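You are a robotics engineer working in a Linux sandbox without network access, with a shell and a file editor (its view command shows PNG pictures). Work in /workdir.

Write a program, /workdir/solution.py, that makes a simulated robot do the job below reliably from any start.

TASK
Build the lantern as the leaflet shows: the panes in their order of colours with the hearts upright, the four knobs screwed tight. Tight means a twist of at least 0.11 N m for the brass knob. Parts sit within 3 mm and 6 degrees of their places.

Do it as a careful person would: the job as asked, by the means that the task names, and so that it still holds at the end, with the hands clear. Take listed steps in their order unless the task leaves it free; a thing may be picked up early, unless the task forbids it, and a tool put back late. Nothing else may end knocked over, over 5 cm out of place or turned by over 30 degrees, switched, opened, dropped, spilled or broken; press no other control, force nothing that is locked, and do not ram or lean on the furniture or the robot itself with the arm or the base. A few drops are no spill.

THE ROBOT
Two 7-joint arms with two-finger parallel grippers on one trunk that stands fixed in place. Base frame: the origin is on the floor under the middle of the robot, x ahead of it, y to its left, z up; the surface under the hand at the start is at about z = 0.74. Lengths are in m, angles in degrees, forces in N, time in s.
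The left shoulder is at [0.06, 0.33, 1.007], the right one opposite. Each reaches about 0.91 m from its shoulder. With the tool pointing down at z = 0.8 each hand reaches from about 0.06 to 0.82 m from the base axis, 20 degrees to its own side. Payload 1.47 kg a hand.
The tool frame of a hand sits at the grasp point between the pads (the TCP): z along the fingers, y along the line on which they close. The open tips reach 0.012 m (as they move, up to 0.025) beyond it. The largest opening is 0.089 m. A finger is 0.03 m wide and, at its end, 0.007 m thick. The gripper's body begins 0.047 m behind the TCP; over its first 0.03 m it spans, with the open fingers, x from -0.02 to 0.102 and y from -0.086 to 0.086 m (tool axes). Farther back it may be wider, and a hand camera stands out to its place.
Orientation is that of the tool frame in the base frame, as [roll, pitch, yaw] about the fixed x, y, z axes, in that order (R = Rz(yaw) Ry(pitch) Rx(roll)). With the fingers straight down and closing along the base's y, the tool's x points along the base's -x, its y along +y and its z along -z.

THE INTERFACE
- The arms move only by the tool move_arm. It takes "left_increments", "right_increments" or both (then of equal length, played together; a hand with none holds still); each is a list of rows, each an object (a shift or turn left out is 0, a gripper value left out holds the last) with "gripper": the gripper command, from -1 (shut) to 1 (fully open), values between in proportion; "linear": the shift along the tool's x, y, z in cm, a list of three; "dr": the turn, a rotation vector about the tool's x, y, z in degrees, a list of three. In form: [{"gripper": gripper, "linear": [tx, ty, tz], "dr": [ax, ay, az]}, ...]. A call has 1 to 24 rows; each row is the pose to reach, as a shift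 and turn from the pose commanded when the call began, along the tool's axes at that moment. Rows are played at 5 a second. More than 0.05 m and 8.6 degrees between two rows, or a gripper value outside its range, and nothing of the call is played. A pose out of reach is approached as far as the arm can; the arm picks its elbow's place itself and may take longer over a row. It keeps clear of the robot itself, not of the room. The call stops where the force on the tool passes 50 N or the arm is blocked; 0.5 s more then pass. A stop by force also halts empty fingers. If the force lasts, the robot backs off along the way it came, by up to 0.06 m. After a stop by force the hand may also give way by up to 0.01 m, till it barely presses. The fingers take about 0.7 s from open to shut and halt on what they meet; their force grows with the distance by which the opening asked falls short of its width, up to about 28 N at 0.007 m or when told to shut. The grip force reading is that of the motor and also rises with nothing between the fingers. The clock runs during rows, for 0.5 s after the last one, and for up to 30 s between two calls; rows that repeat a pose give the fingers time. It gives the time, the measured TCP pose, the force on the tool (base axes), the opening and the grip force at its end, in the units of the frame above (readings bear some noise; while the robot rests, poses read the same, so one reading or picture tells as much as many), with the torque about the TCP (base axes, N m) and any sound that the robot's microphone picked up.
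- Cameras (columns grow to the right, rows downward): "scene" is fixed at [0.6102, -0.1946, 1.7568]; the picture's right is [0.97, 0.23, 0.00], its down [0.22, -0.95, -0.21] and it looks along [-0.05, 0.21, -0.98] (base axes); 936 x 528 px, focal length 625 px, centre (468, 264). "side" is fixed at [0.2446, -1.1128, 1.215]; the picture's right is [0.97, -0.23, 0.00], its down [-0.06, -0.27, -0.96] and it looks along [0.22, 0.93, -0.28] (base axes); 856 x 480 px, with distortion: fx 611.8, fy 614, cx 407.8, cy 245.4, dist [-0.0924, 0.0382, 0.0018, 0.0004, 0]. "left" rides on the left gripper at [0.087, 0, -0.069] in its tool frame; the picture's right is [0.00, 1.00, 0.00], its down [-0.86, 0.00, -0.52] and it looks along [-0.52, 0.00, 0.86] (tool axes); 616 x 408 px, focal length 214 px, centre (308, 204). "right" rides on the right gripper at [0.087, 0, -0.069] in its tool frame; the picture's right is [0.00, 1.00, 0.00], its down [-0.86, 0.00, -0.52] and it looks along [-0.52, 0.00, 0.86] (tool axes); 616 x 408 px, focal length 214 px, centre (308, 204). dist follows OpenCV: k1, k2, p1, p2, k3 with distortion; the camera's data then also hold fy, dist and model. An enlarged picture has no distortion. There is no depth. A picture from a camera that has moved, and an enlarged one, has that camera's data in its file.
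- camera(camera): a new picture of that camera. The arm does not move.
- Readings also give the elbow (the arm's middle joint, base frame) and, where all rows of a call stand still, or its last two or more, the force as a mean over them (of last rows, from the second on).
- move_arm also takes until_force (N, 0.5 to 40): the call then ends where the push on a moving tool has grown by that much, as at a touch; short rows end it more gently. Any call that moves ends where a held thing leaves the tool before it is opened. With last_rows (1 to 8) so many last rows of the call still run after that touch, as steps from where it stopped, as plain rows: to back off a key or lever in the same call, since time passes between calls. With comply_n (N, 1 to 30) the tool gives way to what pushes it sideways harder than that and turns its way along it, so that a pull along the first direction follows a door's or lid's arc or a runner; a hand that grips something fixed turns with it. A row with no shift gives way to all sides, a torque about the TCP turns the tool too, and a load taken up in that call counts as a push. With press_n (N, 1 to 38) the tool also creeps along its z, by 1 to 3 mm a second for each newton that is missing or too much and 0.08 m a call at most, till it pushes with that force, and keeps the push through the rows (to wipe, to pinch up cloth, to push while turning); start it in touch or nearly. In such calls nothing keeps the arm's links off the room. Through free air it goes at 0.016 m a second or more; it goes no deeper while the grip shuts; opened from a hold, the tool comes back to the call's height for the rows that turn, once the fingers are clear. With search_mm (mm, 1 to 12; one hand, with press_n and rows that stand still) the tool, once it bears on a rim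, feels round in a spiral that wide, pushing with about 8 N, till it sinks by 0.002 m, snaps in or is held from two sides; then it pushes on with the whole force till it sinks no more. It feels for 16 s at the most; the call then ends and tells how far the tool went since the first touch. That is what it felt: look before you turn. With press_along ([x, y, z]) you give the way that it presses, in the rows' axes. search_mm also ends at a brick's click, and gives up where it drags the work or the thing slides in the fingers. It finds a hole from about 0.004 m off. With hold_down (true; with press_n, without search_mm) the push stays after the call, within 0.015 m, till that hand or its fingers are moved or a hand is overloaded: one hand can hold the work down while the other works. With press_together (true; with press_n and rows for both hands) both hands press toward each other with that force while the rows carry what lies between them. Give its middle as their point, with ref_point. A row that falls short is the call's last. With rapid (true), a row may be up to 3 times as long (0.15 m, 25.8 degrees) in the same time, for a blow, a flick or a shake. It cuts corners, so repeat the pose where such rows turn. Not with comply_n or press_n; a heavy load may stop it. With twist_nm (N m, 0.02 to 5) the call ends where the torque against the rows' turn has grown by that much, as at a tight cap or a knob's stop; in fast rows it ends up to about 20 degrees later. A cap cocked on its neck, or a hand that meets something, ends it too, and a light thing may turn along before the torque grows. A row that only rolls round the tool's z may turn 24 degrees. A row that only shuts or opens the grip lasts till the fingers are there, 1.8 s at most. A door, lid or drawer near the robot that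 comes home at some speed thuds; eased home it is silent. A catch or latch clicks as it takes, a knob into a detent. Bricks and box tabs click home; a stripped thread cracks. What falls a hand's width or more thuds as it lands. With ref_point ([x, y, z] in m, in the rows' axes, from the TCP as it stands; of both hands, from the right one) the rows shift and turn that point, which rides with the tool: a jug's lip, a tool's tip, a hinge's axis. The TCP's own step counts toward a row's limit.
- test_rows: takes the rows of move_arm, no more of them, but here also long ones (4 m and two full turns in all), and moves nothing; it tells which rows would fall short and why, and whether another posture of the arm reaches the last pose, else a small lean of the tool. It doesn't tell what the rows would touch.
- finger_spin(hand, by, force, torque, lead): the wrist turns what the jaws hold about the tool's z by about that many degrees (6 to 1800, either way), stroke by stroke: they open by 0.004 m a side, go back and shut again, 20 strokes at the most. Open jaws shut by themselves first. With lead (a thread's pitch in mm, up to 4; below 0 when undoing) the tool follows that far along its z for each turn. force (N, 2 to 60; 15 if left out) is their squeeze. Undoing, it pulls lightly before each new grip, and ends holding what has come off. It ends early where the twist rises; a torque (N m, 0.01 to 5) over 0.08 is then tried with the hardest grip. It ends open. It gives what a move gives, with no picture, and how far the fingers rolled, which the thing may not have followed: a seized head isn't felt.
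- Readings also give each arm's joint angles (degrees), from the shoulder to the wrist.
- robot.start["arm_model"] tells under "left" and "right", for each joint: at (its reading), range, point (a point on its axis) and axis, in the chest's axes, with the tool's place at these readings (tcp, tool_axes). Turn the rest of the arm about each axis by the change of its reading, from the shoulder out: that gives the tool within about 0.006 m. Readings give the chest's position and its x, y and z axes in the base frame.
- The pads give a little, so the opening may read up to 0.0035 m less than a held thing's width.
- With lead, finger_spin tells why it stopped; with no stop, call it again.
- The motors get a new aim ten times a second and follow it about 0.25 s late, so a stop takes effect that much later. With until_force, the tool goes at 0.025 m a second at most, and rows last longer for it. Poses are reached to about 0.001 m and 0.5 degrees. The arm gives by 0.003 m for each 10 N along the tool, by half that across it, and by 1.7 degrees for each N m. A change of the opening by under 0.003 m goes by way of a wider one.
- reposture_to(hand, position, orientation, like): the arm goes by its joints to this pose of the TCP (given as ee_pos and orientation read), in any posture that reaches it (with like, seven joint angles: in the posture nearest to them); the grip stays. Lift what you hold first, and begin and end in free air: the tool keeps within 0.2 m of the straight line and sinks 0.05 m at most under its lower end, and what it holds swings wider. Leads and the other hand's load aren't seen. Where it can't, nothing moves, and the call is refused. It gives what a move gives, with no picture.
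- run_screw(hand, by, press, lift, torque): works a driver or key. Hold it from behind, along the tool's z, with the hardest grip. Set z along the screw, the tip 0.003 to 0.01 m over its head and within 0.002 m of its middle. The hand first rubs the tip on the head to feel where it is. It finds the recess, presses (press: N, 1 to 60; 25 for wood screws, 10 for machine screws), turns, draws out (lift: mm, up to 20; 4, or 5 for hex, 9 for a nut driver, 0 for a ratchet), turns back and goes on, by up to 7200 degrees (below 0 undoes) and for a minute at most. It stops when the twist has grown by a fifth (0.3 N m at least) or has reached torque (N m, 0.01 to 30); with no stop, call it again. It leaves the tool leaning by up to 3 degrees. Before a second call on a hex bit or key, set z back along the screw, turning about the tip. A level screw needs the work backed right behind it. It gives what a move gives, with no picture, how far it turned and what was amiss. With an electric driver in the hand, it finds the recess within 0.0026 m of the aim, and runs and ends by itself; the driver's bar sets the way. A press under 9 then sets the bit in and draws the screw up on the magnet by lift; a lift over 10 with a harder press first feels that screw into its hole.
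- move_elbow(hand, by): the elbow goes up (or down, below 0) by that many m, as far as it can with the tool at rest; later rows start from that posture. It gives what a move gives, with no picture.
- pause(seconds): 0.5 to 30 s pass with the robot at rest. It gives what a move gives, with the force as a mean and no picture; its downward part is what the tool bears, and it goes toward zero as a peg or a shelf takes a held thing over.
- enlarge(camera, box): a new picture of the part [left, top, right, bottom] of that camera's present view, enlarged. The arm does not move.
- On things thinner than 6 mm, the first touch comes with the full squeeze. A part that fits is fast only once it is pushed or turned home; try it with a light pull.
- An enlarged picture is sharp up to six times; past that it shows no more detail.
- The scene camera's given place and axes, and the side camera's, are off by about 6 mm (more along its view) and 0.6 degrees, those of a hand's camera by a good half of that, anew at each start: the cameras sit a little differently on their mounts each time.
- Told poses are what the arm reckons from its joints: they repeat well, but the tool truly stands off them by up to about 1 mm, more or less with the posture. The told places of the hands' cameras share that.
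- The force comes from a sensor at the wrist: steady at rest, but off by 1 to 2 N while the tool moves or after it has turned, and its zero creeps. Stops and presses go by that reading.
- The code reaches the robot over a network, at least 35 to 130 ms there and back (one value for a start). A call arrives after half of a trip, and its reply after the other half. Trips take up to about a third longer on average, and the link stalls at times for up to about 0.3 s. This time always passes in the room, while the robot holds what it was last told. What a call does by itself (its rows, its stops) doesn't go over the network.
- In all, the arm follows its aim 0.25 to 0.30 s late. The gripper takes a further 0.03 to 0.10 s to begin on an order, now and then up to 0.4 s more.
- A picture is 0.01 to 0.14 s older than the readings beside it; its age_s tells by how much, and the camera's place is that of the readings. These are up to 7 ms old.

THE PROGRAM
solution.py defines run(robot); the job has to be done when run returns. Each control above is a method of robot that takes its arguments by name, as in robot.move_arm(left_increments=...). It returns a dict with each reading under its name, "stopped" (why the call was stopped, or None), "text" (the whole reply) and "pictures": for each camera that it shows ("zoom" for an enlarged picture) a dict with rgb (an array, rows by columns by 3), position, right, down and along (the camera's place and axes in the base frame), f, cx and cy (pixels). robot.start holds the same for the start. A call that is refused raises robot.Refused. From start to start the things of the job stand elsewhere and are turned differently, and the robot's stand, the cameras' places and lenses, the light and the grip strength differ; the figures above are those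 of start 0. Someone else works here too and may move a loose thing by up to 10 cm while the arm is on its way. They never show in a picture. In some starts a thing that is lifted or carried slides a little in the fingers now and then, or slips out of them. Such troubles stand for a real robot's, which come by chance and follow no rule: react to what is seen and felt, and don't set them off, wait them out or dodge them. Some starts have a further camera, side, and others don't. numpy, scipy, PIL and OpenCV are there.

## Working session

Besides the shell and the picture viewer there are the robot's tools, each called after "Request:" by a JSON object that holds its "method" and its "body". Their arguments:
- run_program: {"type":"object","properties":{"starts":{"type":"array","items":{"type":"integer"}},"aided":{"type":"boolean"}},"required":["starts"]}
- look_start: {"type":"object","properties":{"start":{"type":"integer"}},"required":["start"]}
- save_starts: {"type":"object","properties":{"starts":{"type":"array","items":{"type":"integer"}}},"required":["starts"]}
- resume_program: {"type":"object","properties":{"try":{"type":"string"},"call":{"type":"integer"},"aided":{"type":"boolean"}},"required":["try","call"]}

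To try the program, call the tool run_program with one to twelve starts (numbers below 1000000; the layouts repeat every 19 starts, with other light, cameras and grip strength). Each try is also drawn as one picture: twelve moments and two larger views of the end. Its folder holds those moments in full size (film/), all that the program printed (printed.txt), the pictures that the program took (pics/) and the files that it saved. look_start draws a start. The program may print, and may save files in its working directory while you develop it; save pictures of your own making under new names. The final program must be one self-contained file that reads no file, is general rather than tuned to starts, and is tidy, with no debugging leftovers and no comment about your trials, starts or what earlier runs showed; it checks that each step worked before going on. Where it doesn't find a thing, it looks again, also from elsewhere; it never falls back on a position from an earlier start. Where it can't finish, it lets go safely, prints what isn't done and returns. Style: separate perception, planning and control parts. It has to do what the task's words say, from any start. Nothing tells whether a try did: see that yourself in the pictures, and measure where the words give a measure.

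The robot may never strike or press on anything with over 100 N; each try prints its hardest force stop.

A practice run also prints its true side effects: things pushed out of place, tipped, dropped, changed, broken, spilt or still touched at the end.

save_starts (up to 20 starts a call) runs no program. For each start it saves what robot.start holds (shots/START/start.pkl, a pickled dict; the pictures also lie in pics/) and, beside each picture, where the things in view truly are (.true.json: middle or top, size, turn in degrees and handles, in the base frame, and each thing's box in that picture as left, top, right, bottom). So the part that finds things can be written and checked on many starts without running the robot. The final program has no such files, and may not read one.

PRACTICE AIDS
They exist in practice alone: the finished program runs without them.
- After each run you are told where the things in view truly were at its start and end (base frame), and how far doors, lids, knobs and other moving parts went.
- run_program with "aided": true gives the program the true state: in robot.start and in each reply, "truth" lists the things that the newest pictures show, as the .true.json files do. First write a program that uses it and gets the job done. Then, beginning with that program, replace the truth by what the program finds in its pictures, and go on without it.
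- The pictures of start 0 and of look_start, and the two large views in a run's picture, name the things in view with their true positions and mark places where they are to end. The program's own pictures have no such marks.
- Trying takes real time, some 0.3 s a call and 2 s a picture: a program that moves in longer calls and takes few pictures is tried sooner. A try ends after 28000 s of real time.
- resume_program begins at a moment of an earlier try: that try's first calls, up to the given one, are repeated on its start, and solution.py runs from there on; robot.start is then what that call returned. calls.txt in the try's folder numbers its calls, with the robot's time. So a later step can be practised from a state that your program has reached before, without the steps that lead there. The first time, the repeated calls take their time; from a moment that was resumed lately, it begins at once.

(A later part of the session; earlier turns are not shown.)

```bash
cd /workdir; cat src/00_head.py src/40_control.py src/55_fitting.py
```

```text
"""Build the lantern as its leaflet shows.

The steps: posts on the rods, tea light into the ring, the panes (blue, green, yellow, red), the roof frame, the
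four knobs. The file has these parts: geometry, models of the parts, perception, planning, control and the job.
Lengths are in metres and angles in degrees; a pose is a 4 x 4 matrix in the robot's base frame.
"""
import itertools
import math
from collections import namedtuple
from functools import cached_property

import cv2
import numpy as np
from scipy.optimize import least_squares
from scipy.spatial.transform import Rotation

MM = 0.001
TABLE_Z = 0.74
SIDES = ("left", "right")


class Trouble(Exception):
    """A step has not worked."""


# ======================================================================================================================
# Geometry
# ======================================================================================================================

def wrap(angle, period=360.0):
    return (angle + period / 2) % period - period / 2


def unit(vectors):
    return vectors / np.maximum(np.linalg.norm(vectors, axis=-1, keepdims=True), 1e-12)


def rigid(shift=(0, 0, 0), turn=(0, 0, 0)):
    """The pose with that position and that rotation vector."""
    pose = np.eye(4)
    pose[:3, :3] = cv2.Rodrigues(np.radians(np.asarray(turn, float)))[0]
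    pose[:3, 3] = shift
    return pose


def upright(x, y, z, yaw=0.0):
    return rigid((x, y, z), (0, 0, yaw))


def tool_down(position, yaw):
    """A tool pose with the fingers straight down and the camera's side toward yaw."""
    return upright(*position, yaw) @ np.diag([1.0, -1.0, -1.0, 1.0])


def inverse(pose):
    return np.linalg.inv(pose)


def apply(pose, points):
    return np.asarray(points, float) @ pose[:3, :3].T + pose[:3, 3]


def moved(pose, shift=(0, 0, 0), turn=(0, 0, 0), about=None):
    """The pose turned about a point (its own origin if none is given) and shifted, along the outer frame's axes."""
    about = pose[:3, 3] if about is None else np.asarray(about, float)
    return rigid(about + shift, turn) @ rigid(-about) @ pose


def raised(pose, by):
    return moved(pose, (0, 0, by))


def at_height(pose, z):
    return raised(pose, z - pose[2, 3])


def turn_of(pose):
    return Rotation.from_matrix(pose[:3, :3]).as_rotvec(degrees=True)


def bearing(vector):
    return math.degrees(math.atan2(vector[1], vector[0]))


def toward(yaw):
    return np.array([math.cos(math.radians(yaw)), math.sin(math.radians(yaw)), 0.0])


def lean_of(pose):
    """The level rotation vector by which the pose's z axis is off the vertical (upward or downward)."""
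    axis = pose[:3, 2] * (1 if pose[2, 2] >= 0 else -1)
    hinge = np.array([-axis[1], axis[0], 0.0])
    return unit(hinge) * math.degrees(math.atan2(np.linalg.norm(hinge), axis[2]))


def tilt_of(pose):
    return math.degrees(math.acos(np.clip(pose[2, 2], -1, 1)))


def yaw_of(pose):
    return bearing(moved(pose, turn=-lean_of(pose))[:3, 0])


def apart(first, second):
    """The level distance between two poses."""
    return float(np.linalg.norm(first[:2, 3] - second[:2, 3]))


def hull_of(points):
    return cv2.convexHull(np.asarray(points, np.float32).reshape(-1, 2))[:, 0]


def depth_inside(outline, points):
    """How far the points lie inside a convex outline."""
    sides, offsets = unit(np.roll(outline, -1, 0) - outline), np.asarray(points)[..., None, :2] - outline
    return (sides[:, 0] * offsets[..., 1] - sides[:, 1] * offsets[..., 0]).min(-1)
# ======================================================================================================================
# Control
# ======================================================================================================================

WIDEST = 0.089
ROWS_PER_CALL = 24
ROW_TURN, ROW_ROLL = 8.0, 22.0
BRISK, STEADY, GENTLE = 0.045, 0.03, 0.01


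class Link:
    """The robot's controls, with the newest readings kept."""

    def __init__(self, robot):
        self.robot = robot
        self.readings = robot.start
        if "left_ee_pos" not in self.readings:
            self.call("pause", seconds=0.5)

    def call(self, control, **arguments):
        try:
            reply = getattr(self.robot, control)(**arguments)
        except self.robot.Refused as refusal:
            raise Trouble(f"the robot refused {control}: {refusal}") from refusal
        if "left_ee_pos" in reply:
            self.readings = reply
        return reply


class Hand:
    """One arm with its gripper. Rows count from the commanded pose, so that pose is kept track of as `aim`."""

    def __init__(self, link, side):
        self.link, self.side = link, side
        self.aim = self.pose

    def reading(self, name):
        return self.link.readings[f"{self.side}_{name}"]

    @property
    def pose(self):
        pose = rigid(self.reading("ee_pos"))
        pose[:3, :3] = Rotation.from_euler("xyz", self.reading("orientation"), degrees=True).as_matrix()
        return pose

    @property
    def opening(self):
        return self.reading("grip_width")

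    @property
    def force(self):
        return np.array(self.reading("wrist_force"))

    @property
    def elbow_swing(self):
        return abs(self.reading("joint angles")[2])

    @property
    def roll(self):
        return HANDEDNESS[self.side] * self.reading("joint angles")[6]

    def pressing(self, force):
        """The options of a move during which the hand presses straight down."""
        return {"press_n": force, "press_along": (-self.aim[2, :3]).tolist()}

    def play(self, poses, opening=None, **options):
        """Play poses as rows. Returns why the robot stopped early, or None."""
        for first in range(0, len(poses), ROWS_PER_CALL):
            batch = poses[first:first + ROWS_PER_CALL]
            steps = [inverse(self.aim) @ pose for pose in batch]
            rows = [{"linear": (100 * step[:3, 3]).tolist(), "dr": turn_of(step).tolist()} for step in steps]
            if opening is not None:
                rows[0]["gripper"] = float(np.clip(2 * opening / WIDEST - 1, -1, 1))
            stopped = self.link.call("move_arm", **{f"{self.side}_increments": rows}, **options)["stopped"]
            if stopped and "on the row's line" in stopped:
                self.aim = nearest_on_path([self.aim] + batch, self.pose)
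            elif stopped or "press_n" in options or np.linalg.norm((self.pose - batch[-1])[:3, 3]) > 6 * MM:
                self.aim = self.pose
            else:
                self.aim = batch[-1]
            if stopped:
                return stopped
        return None

    def path(self, stations, step):
        """Poses on straight lines through the stations, rolling the way round that the wrist allows."""
        poses, start = [], self.aim
        facing = azimuth(self.side, start[:3, 3]) + self.roll
        yaw = facing + wrap(yaw_of(start) - facing)
        for station in stations:
            roll = wrap(yaw_of(station) - yaw)
            twist = yaw + roll - azimuth(self.side, station[:3, 3])
            if abs(twist) > 180 and (abs(roll) > 10 or apart(start, station) > 0.03):
                roll -= math.copysign(360, twist)
            poses += straight_path(start, station, roll, step)
            start, yaw = station, yaw + roll
        return poses

    def go(self, *stations, step=BRISK, rest=0, opening=None, **options):
        stopped = self.play(self.path(stations, step) + [stations[-1]] * rest, opening, **options)
        if rest and not stopped:
            self.aim = blend(self.aim, self.pose, 0.3 + 0.6 * ramp(apart(self.aim, self.pose), 0.4 * MM, 1.2 * MM))
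        return stopped

    def settle_at(self, pose, point=(0, 0, 0), tolerance=0.5 * MM):
        """Come to rest at a pose, correcting till that point of the tool is within the tolerance, seen from above."""
        for _ in range(3):
            stopped = self.go(pose, step=GENTLE, rest=3, until_force=7)
            if stopped or np.linalg.norm((apply(self.pose, point) - apply(pose, point))[:2]) < tolerance:
                break
        return stopped

    def feel_toward(self, pose, force, step):
        """Move toward a pose till something pushes back with that force. Returns whether it did."""
        before = self.force
        return bool(self.go(pose, step=step, until_force=force)) or self.force[2] - before[2] > force

    def roll_by(self, angle, rest=0, **options):
        """Turn clockwise about the tool's upright axis. Returns why the robot stopped early, or None."""
        start = self.aim
        shares = [*eased(abs(angle) / ROW_ROLL), *[1.0] * rest]
        stopped = self.play([start @ rigid(turn=(0, 0, share * angle)) for share in shares], **options)
        if stopped:
            self.go(tool_down(start[:3, 3], yaw_of(self.aim)), step=GENTLE)
        return stopped

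    def spin_till(self, twist, pitch):
        """Screw what lies between the fingers a little farther in. Returns whether that twist was reached."""
        stopped = self.link.call("finger_spin", hand=self.side, by=110, force=60, torque=twist, lead=pitch / MM)["stopped"]
        self.aim = self.pose
        return "rose to the torque" in (stopped or "")

    def grip(self, opening):
        self.play([self.aim], opening)
        return self.opening

    def swing_to(self, pose):
        """Go by the joints to a pose high over the table, ending with the elbow straight up."""
        angles = Rotation.from_matrix(pose[:3, :3]).as_euler("xyz", degrees=True)
        try:
            self.link.call("reposture_to", hand=self.side, position=pose[:3, 3].tolist(),
                           orientation=angles.tolist(), like=plain_posture(self.side, pose))
            self.link.call("pause", seconds=0.5)
            self.aim = self.pose
        except Trouble:
            self.go(pose)


def blend(first, second, share):
    change = inverse(first) @ second
    return first @ rigid(share * change[:3, 3], share * turn_of(change))


def eased(count):
    """Shares of a way, for rows at most 1 / count long that start and end softly."""
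    ramp = [0.35, 0.7] if count > 1.5 else []
    lengths = np.array(ramp + [1.0] * max(math.ceil(count - 2 * sum(ramp)), 0 if ramp else 1) + ramp[::-1])
    return np.cumsum(lengths) / lengths.sum()


def straight_path(start, end, roll, step):
    """Poses for the rows from start to end, with that much roll about the vertical."""
    way, yaw, lean = end[:3, 3] - start[:3, 3], yaw_of(start), lean_of(start)
    leaning = lean_of(end) - lean
    only_rolls = np.linalg.norm(way) < 1e-6 and np.linalg.norm(leaning) < 1e-4
    turn_rows = (abs(roll) + np.linalg.norm(leaning)) / (ROW_ROLL if only_rolls else ROW_TURN)
    return [moved(tool_down(start[:3, 3] + share * way, yaw + share * roll), turn=lean + share * leaning)
            for share in eased(max(np.linalg.norm(way) / step, turn_rows))]


def nearest_on_path(poses, pose):
    """The pose on a chain of rows whose position is nearest to that of the given one."""
    options = []
    for start, end in zip(poses, poses[1:]):
        way = end[:3, 3] - start[:3, 3]
        share = np.clip((pose[:3, 3] - start[:3, 3]) @ way / max(way @ way, 1e-12), 0, 1)
        options.append(blend(start, end, share))
    return min(options, key=lambda option: np.linalg.norm((option - pose)[:3, 3]))
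# ======================================================================================================================
# Control: fitting the parts together
# ======================================================================================================================

TOUCH = 2.2
SIDE_STEPS = np.array([0, 0.6, -0.6, 1.2, -1.2, 1.8, -1.8]) * MM
PANE_SLANT = 4.5
THREAD_PITCH, KNOB_MOUTH = 0.8 * MM, 2 * MM
KNOB_TRAVEL = ROD_TOP - KNOB_MOUTH - THREAD_PITCH - BASE_FLOOR - POST_HEIGHT - ROOF_THICKNESS
STROKE_TWIST, SEATING_TWIST, FULL_TWIST = 0.15, 0.14, 0.24


def advances(worker, start, end, leading=(0, 0, 0)):
    """Bring the tool from start to end, with that point of the load leading. Comes back if it meets something."""
    hand = worker.hand
    worker.expect_free(hand.settle_at(start, apply(worker.load.in_tool, leading), 0.4 * MM))
    blocked = hand.feel_toward(end, TOUCH, 1.1 * MM)
    worker.check_load()
    if blocked:
        worker.expect_free(hand.go(start, step=GENTLE))
    return not blocked


def seat(worker, goal):
    """Let a load that has entered down to its place. Returns how far over that it has come to rest."""
    for _ in range(3):
        height = worker.lower_onto(goal[2, 3])
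        if height < worker.load.grasp.drop + 4.5 * MM:
            return height
        worker.expect_free(worker.hand.go(raised(worker.hand.aim, 2 * MM), step=GENTLE, rest=1))
        worker.look_at_load()
    raise Trouble(f"the {worker.load.shape.name} sticks on its way down")


def seat_post(worker, goal):
    """A post's foot can land on the base's low rim: then swing it toward the middle and let it down again."""
    hand, hinge = worker.hand, goal[:3, :3] @ unit(np.array([1.0, -1.0, 0.0]))
    for _ in range(3):
        if seat(worker, goal) < 1.8 * MM:
            return
        swung = moved(hand.aim, (0, 0, MM), 0.7 * hinge, apply(goal, (0, 0, POST_HEIGHT)))
        worker.expect_free(hand.go(swung, step=GENTLE, rest=1))


def thread_on(worker, slot, goal):
    """A post or the roof frame onto the rods, or the tea light into its ring."""
    for hop in HOPS:
        mouth = worker.tool_for(moved(goal, (*hop, slot.entry)))
        if advances(worker, raised(mouth, 2.5 * MM), raised(mouth, -min(4.5 * MM, 0.6 * slot.entry))):
            return (seat_post if slot.shape is POST else seat)(worker, goal)
    raise Trouble(f"the {slot.name} doesn't go in")


def slide_in(worker, goal, near, far):
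    """A pane into the grooves whose bottoms end at those two points, one lower corner after the other.

    Slanted in its own plane, the pane has to meet only one groove at a time, and has play along its width.
    """
    along = unit((near - far) * (1, 1, 0))
    across = np.cross((0, 0, 1), along)
    way = np.sign(goal[:3, 0] @ along)
    corner = np.array([way * PANE_WIDTH / 2, 0, 0])

    def tool_at(point, swing=0.0, slant=PANE_SLANT):
        """The slanted pane with its low corner at the point and its other end swung aside by that much."""
        level = upright(*point, bearing(way * along) - math.degrees(swing / PANE_WIDTH))
        return worker.tool_for(level @ rigid(turn=(0, way * slant, 0)) @ rigid(-corner))

    up, drop = np.array([0, 0, MM]), PANE_WIDTH * math.sin(math.radians(PANE_SLANT)) / MM
    for offset in SIDE_STEPS:
        mouth = near + offset * across - 2.5 * MM * along
        if advances(worker, tool_at(mouth + 2.5 * up), tool_at(mouth - 3.5 * up), corner):
            break
    else:
        raise Trouble("the pane's first corner doesn't find its groove")
    centred = mouth + along * (((near + far) / 2 - mouth) @ along + PANE_WIDTH / 2)
    for push, swing in [*itertools.product([0.5 * MM], SIDE_STEPS[:3]), *itertools.product([2.5 * MM], SIDE_STEPS)]:
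        inside = centred + push * along - drop * up
        if advances(worker, tool_at(inside + 2.3 * up, swing), tool_at(inside - 3.5 * up - 0.5 * MM * along, swing), -corner):
            break
    else:
        raise Trouble("the pane's second corner doesn't find its groove")
    level = tool_at(inside - 14 * up - 0.7 * MM * along, swing, 0.0)
    worker.expect_free(worker.hand.go(level, step=4 * MM, until_force=8))
    seat(worker, goal)


def push_square(worker, post):
    """Push a post that has turned on its rod square again, with the sides of the fingers against its face."""
    touching = plan_squaring(worker.bench, worker.side, post)
    inward = unit((post.pose - touching)[:3, 3] * (1, 1, 0))
    start = moved(touching, -8 * MM * inward)
    worker.travel(raised(start, 25 * MM), opening=5 * MM)
    if not worker.hand.settle_at(start):
        worker.hand.go(moved(touching, 2 * MM * inward), step=1.5 * MM, rest=1, until_force=6)
    worker.hand.go(at_height(start, worker.hand.aim[2, 3]), step=GENTLE)
    worker.rise()


def set_on_rod(worker, slot, goal):
    """Rest the knob's mouth on its rod."""
    hand, top = worker.hand, goal[2, 3] + slot.entry
    for hop in HOPS:
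        start = worker.tool_for(moved(goal, (*hop, slot.entry + 2 * MM)))
        worker.expect_free(hand.settle_at(start))
        touched = hand.feel_toward(raised(start, -7.5 * MM), TOUCH, 1.2 * MM)
        worker.check_load()
        if touched and worker.load_pose[2, 3] < top - 0.4 * KNOB_MOUTH:
            return
        worker.expect_free(hand.go(start, step=GENTLE))
    raise Trouble("the knob doesn't go onto its rod")


def thread_catches(hand):
    """Give the knob on its rod a first turn and try it with a light pull. If it comes off, it ends clear of the rod."""
    resting_at = hand.pose[2, 3]
    hand.play([at_height(hand.aim, resting_at - 1.5 * MM)])
    hand.roll_by(hand.roll + MOST_ROLL, twist_nm=STROKE_TWIST)
    turned = at_height(hand.aim, resting_at - THREAD_PITCH)
    hand.play([turned] * 4, KNOB_WIDTH + 4 * MM)
    slack = hand.force[2]
    hand.grip(0.0)
    for pull in (2 * MM, 5 * MM):
        hand.play([raised(turned, pull / 2)] + [raised(turned, pull)] * 3)
        if slack - hand.force[2] > 1.5:
            hand.play([raised(turned, pull / 2), turned])
            return True
    return False


def take_new_hold(worker, opening, hold):
    """Open, roll back as far as the wrist goes, centre on the position of the pose hold and shut on the knob."""
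    hand = worker.hand
    if hand.roll < MOST_ROLL - 20:
        hand.grip(opening)
        worker.expect_free(hand.roll_by(hand.roll - MOST_ROLL, rest=2))
    if apart(hand.pose, hold) > 0.7 * MM:
        worker.expect_free(hand.go(moved(hand.aim, (hold - hand.pose)[:3, 3]), step=GENTLE))
    if abs(hand.grip(0.0) - KNOB_WIDTH) > 3.5 * MM:
        raise Lost("the fingers have lost the knob")


def gets_tight(hand):
    """Seat the knob, then turn it on from a new grip till it bears the full twist or the fingers slip on it."""
    def bears(twist):
        return hand.spin_till(twist, THREAD_PITCH)

    return bears(SEATING_TWIST) and (bears(FULL_TWIST) or bears(SEATING_TWIST))


def screw_tight(worker, opening, hold):
    """Turn the held knob down in long strokes and tighten it. The twist's reading drifts, and may end a stroke early."""
    hand, to_go = worker.hand, 360 * KNOB_TRAVEL / THREAD_PITCH
    for _ in range(20):
        take_new_hold(worker, opening, hold)
        start = hand.roll
        stopped = hand.roll_by(start + MOST_ROLL, twist_nm=STROKE_TWIST)
        turned = start - (hand.roll if stopped else -MOST_ROLL)
        to_go -= turned
        if turned < 120 or to_go < (200 if stopped else 0):
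            take_new_hold(worker, opening, hold)
            if gets_tight(hand):
                return
    raise Trouble("the knob turns without getting tight")
```

```bash
cd /workdir; cat src/50_skills.py
```

```text
# ======================================================================================================================
# Control: looking, picking, carrying and setting down
# ======================================================================================================================

# A held thing: its shape, its pose in the tool frame as last seen and as gripped, the grasp and where it was taken.
Load = namedtuple("Load", "shape in_tool gripped grasp origin")

LEANS = (0, 10, -10, 20, -20, 30, -30)
HOPS = [(0, 0), *circle((0, 0), 1.3 * MM, 6)]


class Lost(Trouble):
    """A part is not where it was believed to be."""


class Slipped(Lost):
    """The held part has left the fingers."""


class Worker:
    """The robot at its bench. One hand works; the other waits beside the robot or steadies the lantern."""

    def __init__(self, robot):
        self.link, self.bench = Link(robot), Bench()
        self.hands = {side: Hand(self.link, side) for side in SIDES}
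        self.cameras = {side: HandCamera(self.link, hand) for side, hand in self.hands.items()}
        self.scene = SceneCamera(self.link)
        self.side = self.helper = self.load = None

    @property
    def hand(self):
        return self.hands[self.side]

    @property
    def camera(self):
        return self.cameras[self.side]

    @property
    def readiness(self):
        return {side: (hand.roll, 0 if side == self.side else 2) for side, hand in self.hands.items()}

    def side_for(self, thing):
        """The hand with which to look at a thing."""
        return min(SIDES, key=lambda side: (side == self.helper, np.linalg.norm(thing.middle - SHOULDERS[side])
                                            - 0.15 * (side == self.side)))

    # Moving about

    def hang(self, tool):
        """How far the fingertips, the camera or the load, with room for it to slide, reach under the TCP."""
        things = hand_at(tool, 20 * MM)
        if self.load:
            things.append(Thing(self.load.shape, raised(tool @ self.load.in_tool, -15 * MM)))
        return tool[2, 3] - lowest_of(things)

    def lofty(self, pose):
        """A pose over the given one from which the arm may swing by its joints."""
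        pose = tool_down((*pose[:2, 3], max(pose[2, 3], 0.99)), yaw_of(pose))
        return within_reach(self.side, pose, 50 * MM)

    def withdraw(self):
        if self.side:
            self.travel(self.lofty(self.hand.aim), rest=0)
            self.hand.swing_to(parking_pose(self.side))
            self.side = None

    def park(self):
        self.withdraw()
        self.side, self.helper = self.helper, None
        self.withdraw()

    def travel(self, goal, side=None, opening=None, rest=2):
        """Bring a hand, the working one if none is named, over everything to the goal."""
        if side not in (None, self.side):
            self.withdraw()
            self.side = side
            self.hand.swing_to(self.lofty(goal))
        elif not self.load and self.hand.elbow_swing > 45 and apart(self.hand.aim, goal) > 0.1 and rest:
            self.travel(self.lofty(self.hand.aim), rest=0)
            self.hand.swing_to(self.lofty(goal))
        start = self.hand.aim
        route = plan_route(self.bench, self.side, start, goal, max(self.hang(start), self.hang(goal)))
        self.expect_free(self.hand.go(*route, step=STEADY if self.load else BRISK, rest=rest, opening=opening))

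    def expect_free(self, stopped):
        self.check_load()
        if stopped:
            raise Trouble(f"the {self.side} hand was stopped: {stopped}")

    def check_load(self, doubt=False):
        """Raise Slipped if the held thing has left the fingers."""
        if self.load and (doubt or "left the tool" in (self.link.readings.get("stopped") or "")
                          or self.hand.opening < self.load.grasp.width - PAD_GIVE):
            self.hand.play([self.hand.aim] * 5, 0.0)
            if self.hand.opening < PANE_THICKNESS - PAD_GIVE:
                shape, self.load = self.load.shape, None
                raise Slipped(f"the {shape.name} slipped out of the fingers")

    def rise(self):
        """Straight up, till the hand and its load are over everything."""
        aim = self.hand.aim
        z = max(aim[2, 3], self.bench.skyline + self.hang(aim))
        self.travel(within_reach(self.side, at_height(aim, z)))

    def steady(self, side, pose):
        """Hold the lantern down with that hand's fingertips, and leave them there."""
        self.park()
        self.travel(raised(pose, 14 * MM), side, 0.0)
        hand = self.hand
        if not hand.feel_toward(raised(pose, -6 * MM), 4, 1.5 * MM) or hand.pose[2, 3] > pose[2, 3] + 6 * MM:
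            raise Lost("the steadying hand didn't find the roof frame")
        self.expect_free(hand.play([hand.aim] * 8, hold_down=True, **hand.pressing(8)))
        self.side, self.helper = None, side

    # Looking

    def overviews(self):
        """Views of the table: the scene camera's, then the hands' from two places each."""
        self.park()
        yield self.scene.view()
        for side, y in itertools.product(SIDES, (0.28, 0.04)):
            sign = HANDEDNESS[side]
            self.travel(tool_down((0.52, sign * y, 1.0), sign * 125), side, 0.0)
            yield self.camera.view()

    def viewpoints(self, side, thing, yaw):
        """Two tool poses that show the thing well from different sides, the first about 40 degrees off that yaw."""
        others, rated = self.bench.things(but=[thing]), []
        obstacles = boxes_of(others + self.helping_hand)
        for turn, back in itertools.product(range(-160, 181, 20), (0, 60 * MM)):
            pose = tool_down((thing.middle[0] - back, thing.middle[1], self.bench.skyline + 30 * MM), yaw + turn)
            pose = within_reach(side, pose)
            roll = wrist_roll(side, pose)
            if abs(roll) < MOST_ROLL and room_for_hand(pose, 50 * MM, obstacles) > 12 * MM:
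                seen = Outline(self.cameras[side].foreseen(pose, 40 * MM), thing, others).share_seen
                detour = abs(roll - self.hands[side].roll) + abs(roll - wrap(yaw - azimuth(side, pose[:3, 3])))
                rated.append((3 * (1 - seen) + abs(abs(turn) - 40) / 40 + detour / 300 + 5 * back, pose))
        poses = [pose for _, pose in sorted(rated, key=lambda option: option[0])]
        return poses[:1] + [pose for pose in poses if abs(wrap(yaw_of(pose) - yaw_of(poses[0]))) > 70][:1]

    @property
    def helping_hand(self):
        return hand_at(self.hands[self.helper].pose, 0.0) if self.helper else []

    def beside(self, tool):
        """A tool pose near the given one at which a wide load leaves the lantern in sight."""
        bench, obstacles = self.bench, boxes_of(self.bench.things())

        def merit(pose):
            held, view = Thing(self.load.shape, pose @ self.load.in_tool), self.camera.foreseen(pose, self.hand.opening)
            room = min(room_for_hand(pose, self.hand.opening, obstacles), gap_between(boxes_of([held]), obstacles))
            seen = sum(Outline(view, part, [held, *bench.lantern]).share_seen
                       for part in bench.lantern if part.shape in (BASE, POST))
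            return room > 8 * MM, seen

        return max((within_reach(self.side, moved(tool, 0.1 * toward(yaw))) for yaw in range(0, 360, 20)), key=merit)

    def locate(self, thing, side, yaw, opening):
        """Look at a loose part from near by and correct its pose. Returns a view that showed it."""
        bench, views, found = self.bench, [], None
        for pose in self.viewpoints(side, thing, yaw):
            if not found:
                self.travel(pose, side, opening)
                views.append(self.camera.view([thing], 25 * MM))
                if thing.support and thing.stands and len(views) == 1:
                    found = refind(views[0], thing, bench.things(but=[thing]), 18 * MM)
        found = found or views and pin_down(views, thing, bench.things(but=[thing, *bench.holders]))
        if not found or any(other.shape is thing.shape and np.linalg.norm(other.middle - found.middle) < 10 * MM
                            for other in bench.things(but=[thing])):
            bench.loose.remove(thing)
            bench.phantoms.append(thing)
            raise Lost(f"the {thing.shape.name} is not where it was seen")
        thing.pose, thing.support = found.pose, found.support
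        return views[-1]

    def track_lantern(self, view, others=()):
        """Correct the lantern's place by the view. Returns its parts as seen, with the view's own error in height."""
        bench = self.bench
        seen = fit_lantern(view, bench.lantern, [*bench.things(but=bench.lantern), *self.helping_hand, *others])
        if not seen:
            raise Lost("the lantern is not where it was seen")
        bench.lantern = on_table(seen)
        return seen

    def look_at_lantern(self):
        view = self.camera.view(self.bench.lantern, 8 * MM)
        return view, self.track_lantern(view)

    def look_at_load(self, also=()):
        """Find out how the load truly sits in the fingers. Returns the view, which also shows those things, and it."""
        tool = self.hand.pose
        gripped = Thing(self.load.shape, tool @ self.load.gripped)
        span = [gripped.carried(upright(0, 0, z * MM)) for z in (8, -25)]
        view = self.camera.view([*span, *also], 6 * MM)
        held = fit_in_hand(view, gripped, tool, self.bench.things())
        self.check_load(doubt=held.support < LIKELY)
        self.load = self.load._replace(in_tool=inverse(tool) @ held.pose)
        return view, held

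    # Picking and setting down

    def take(self, thing, plan):
        """Pick a loose part up; plan(thing) gives the transfer.

        Returns the transfer that was begun, or None if there is none for the part as it is seen from near by.
        """
        transfer = plan(thing)
        views = [self.locate(thing, transfer.side, yaw_of(transfer.pick), transfer.grasp.opening)] if thing.stands else []
        transfer = plan(thing)
        if transfer is None:
            return None
        clear = thing.corners[:, 2].max() + 12 * MM + self.hang(transfer.pick)
        over = within_reach(transfer.side, at_height(transfer.pick, clear), 0)
        self.travel(over, transfer.side, transfer.grasp.opening)

        others, thing.support = self.bench.things(but=[thing]), 0.0
        views, spreads = [*views, self.camera.view([thing], 8 * MM)], resting(thing.shape, 0.5 * MM, 1.0)
        if thing.shape is POST and thing.stands:
            seen = with_grooves(views, thing, others, spreads)
        else:
            seen = fit(views, [thing], spreads, others)[0]
        if support(views[-1], seen, others) < (LIKELY if thing.stands else LIKELY / 2):
            raise Trouble(f"the {thing.shape.name} has moved")
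        held_at = apply(transfer.pick, (0, 0, 10 * MM))
        motion = seen.pose @ inverse(thing.pose)
        turn, thing.pose = yaw_of(motion), seen.pose
        if abs(turn) > 20:
            raise Trouble(f"the {thing.shape.name} is turned otherwise than it seemed")
        pick = moved(transfer.pick, (apply(motion, held_at) - held_at) * (1, 1, 0), (0, 0, turn))
        self.close_on(pick, transfer.grasp)

        self.bench.loose.remove(thing)
        origin = pick @ inverse(transfer.grasp.pose)
        in_tool = inverse(at_height(pick, self.hand.pose[2, 3])) @ origin
        self.load = Load(thing.shape, in_tool, in_tool, transfer.grasp, origin)
        if self.hand.go(within_reach(self.side, raised(pick, 26 * MM), 0), step=5 * MM, until_force=4.5):
            self.check_load()
            self.hand.go(pick, step=5 * MM)
            self.let_go()
            raise Lost(f"the {thing.shape.name} doesn't come free")
        self.check_load()
        return transfer

    def close_on(self, pick, grasp):
        """Go down to the pose with open fingers and shut them; open and come back up if that doesn't feel right."""
        hand, over = self.hand, within_reach(self.side, at_height(pick, self.hand.aim[2, 3]), 0)
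        self.expect_free(hand.settle_at(over))
        if hand.feel_toward(pick, 6, 5 * MM) and hand.pose[2, 3] > pick[2, 3] + 2 * MM:
            hand.go(over, step=GENTLE)
            raise Lost("the fingers met something on their way down")
        hand.go(hand.aim, opening=0.0, rest=2)
        if abs(hand.opening - grasp.width) > 3.5 * MM:
            width = hand.opening
            hand.grip(max(grasp.opening, width + 6 * MM))
            hand.go(over, step=GENTLE)
            raise Lost(f"the fingers shut to {width / MM:.0f} mm instead of {grasp.width / MM:.0f}")

    def tool_for(self, pose):
        """The tool pose that puts the load at that pose."""
        return pose @ inverse(self.load.in_tool)

    @property
    def load_pose(self):
        return self.hand.pose @ self.load.in_tool

    def lower_onto(self, z):
        """Let the load down till it bears. Returns how far over that height its foot has come to rest."""
        hand = self.hand
        for short, step in ((6 * MM, 5 * MM), (-7 * MM, 1.5 * MM)):
            way = self.load_pose[2, 3] - z - short
            touched = way > 0 and hand.feel_toward(raised(hand.aim, -way), 4, step)
            self.check_load()
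            if touched:
                return self.load_pose[2, 3] - z
        raise Trouble(f"nothing bears the {self.load.shape.name}")

    def has_room(self, poses):
        """Whether the hand and its load, even if that slides down, pass through those poses without touching anything."""
        obstacles = boxes_of([*self.bench.things(), *self.helping_hand])
        for tool in poses:
            moving = [*hand_at(tool, self.load.grasp.width), Thing(self.load.shape, raised(tool @ self.load.in_tool, -12 * MM))]
            if lowest_of(moving) < TABLE_Z + 3 * MM or gap_between(boxes_of(moving), obstacles) < 5 * MM:
                return False
        return True

    def let_go(self):
        opening, self.load = self.load.grasp.opening if self.load else self.hand.opening + 10 * MM, None
        self.hand.grip(opening)
        self.rise()

    def set_down(self, pose):
        """Leave the load at that pose on the table or in its holder, where it is a loose part again."""
        for lift in (0, 25 * MM):
            low = [within_reach(self.side, raised(tool, lift), 0) for tool in (self.hand.aim, self.tool_for(raised(pose, 26 * MM)))]
            if self.has_room(self.hand.path(low, GENTLE)[2:]):
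                self.expect_free(self.hand.go(*low, step=STEADY, rest=2))
                break
        else:
            self.travel(within_reach(self.side, self.tool_for(at_height(pose, self.bench.skyline))))
        self.look_at_load()
        for hop in HOPS:
            stopped = self.hand.settle_at(within_reach(self.side, self.tool_for(moved(pose, (*hop, 26 * MM))), 0))
            self.check_load()
            if not stopped and self.lower_onto(pose[2, 3]) < 8 * MM:
                break
            self.look_at_load()
            if self.load_pose[2, 3] < pose[2, 3] + 8 * MM:
                break
        thing = Thing(self.load.shape, pose)
        self.bench.loose.append(thing.flipped() if thing.shape is POST and tilt_of(pose) > 90 else thing)
        self.let_go()

    def put_aside(self, thing, side, kept_clear=(), useful=None):
        """Move a loose part to a free place for that hand, standing it up if it can be. Returns whether there is a way.

        useful(thing, pose), if given, tells whether leaving it in that pose would be of any help.
        """
        def plan(thing):
            return plan_transfer(self.bench, thing, goals, 30 * MM, self.readiness, LEANS)

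        goals = [thing.pose]
        for goals in resting_poses(self.bench, thing, side, kept_clear) if thing.stands or plan(thing) else ():
            if useful and plan(thing):
                goals = [goal for goal in goals if useful(thing, goal)]
            if plan(thing):
                transfer = self.take(thing, plan)
                if transfer:
                    self.set_down(transfer.place @ inverse(transfer.grasp.pose))
                return True
        return False

    def drag_out(self, thing):
        """Draw a low part out of a place where the fingers can't get round it. Returns whether there is a way."""
        drag = np.ptp(thing.heights) < 45 * MM and plan_drag(self.bench, thing)
        if drag:
            self.travel(raised(drag.pick, 15 * MM), drag.side, 0.0)
            hand, shift, thing.support = self.hand, (drag.place - drag.pick)[:3, 3], 0.0
            if hand.feel_toward(raised(drag.pick, -5 * MM), 3, 1.5 * MM):
                hand.go(moved(hand.aim, shift), step=5 * MM, **hand.pressing(5))
                thing.pose = moved(thing.pose, shift)
            self.rise()
        return bool(drag)

    def clear_around(self, thing):
        """Take a small part away that stands near the given one. Returns whether there was one."""
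        around = circle(thing.middle[:2], 0.11, 12)
        near = [other for other in self.bench.loose if other is not thing and other.shape in (KNOB, LIGHT)
                and depth_inside(around, other.middle) > 0]
        near.sort(key=lambda other: gap_between(boxes_of([thing]), boxes_of([other])))
        return any(self.put_aside(other, usual_side(other.shape), [around]) for other in near)

    def free_hand(self):
        """Put the load back, or let go of whatever the fingers hold."""
        if self.load:
            self.set_down(self.load.origin)
        elif self.side:
            self.let_go()
```

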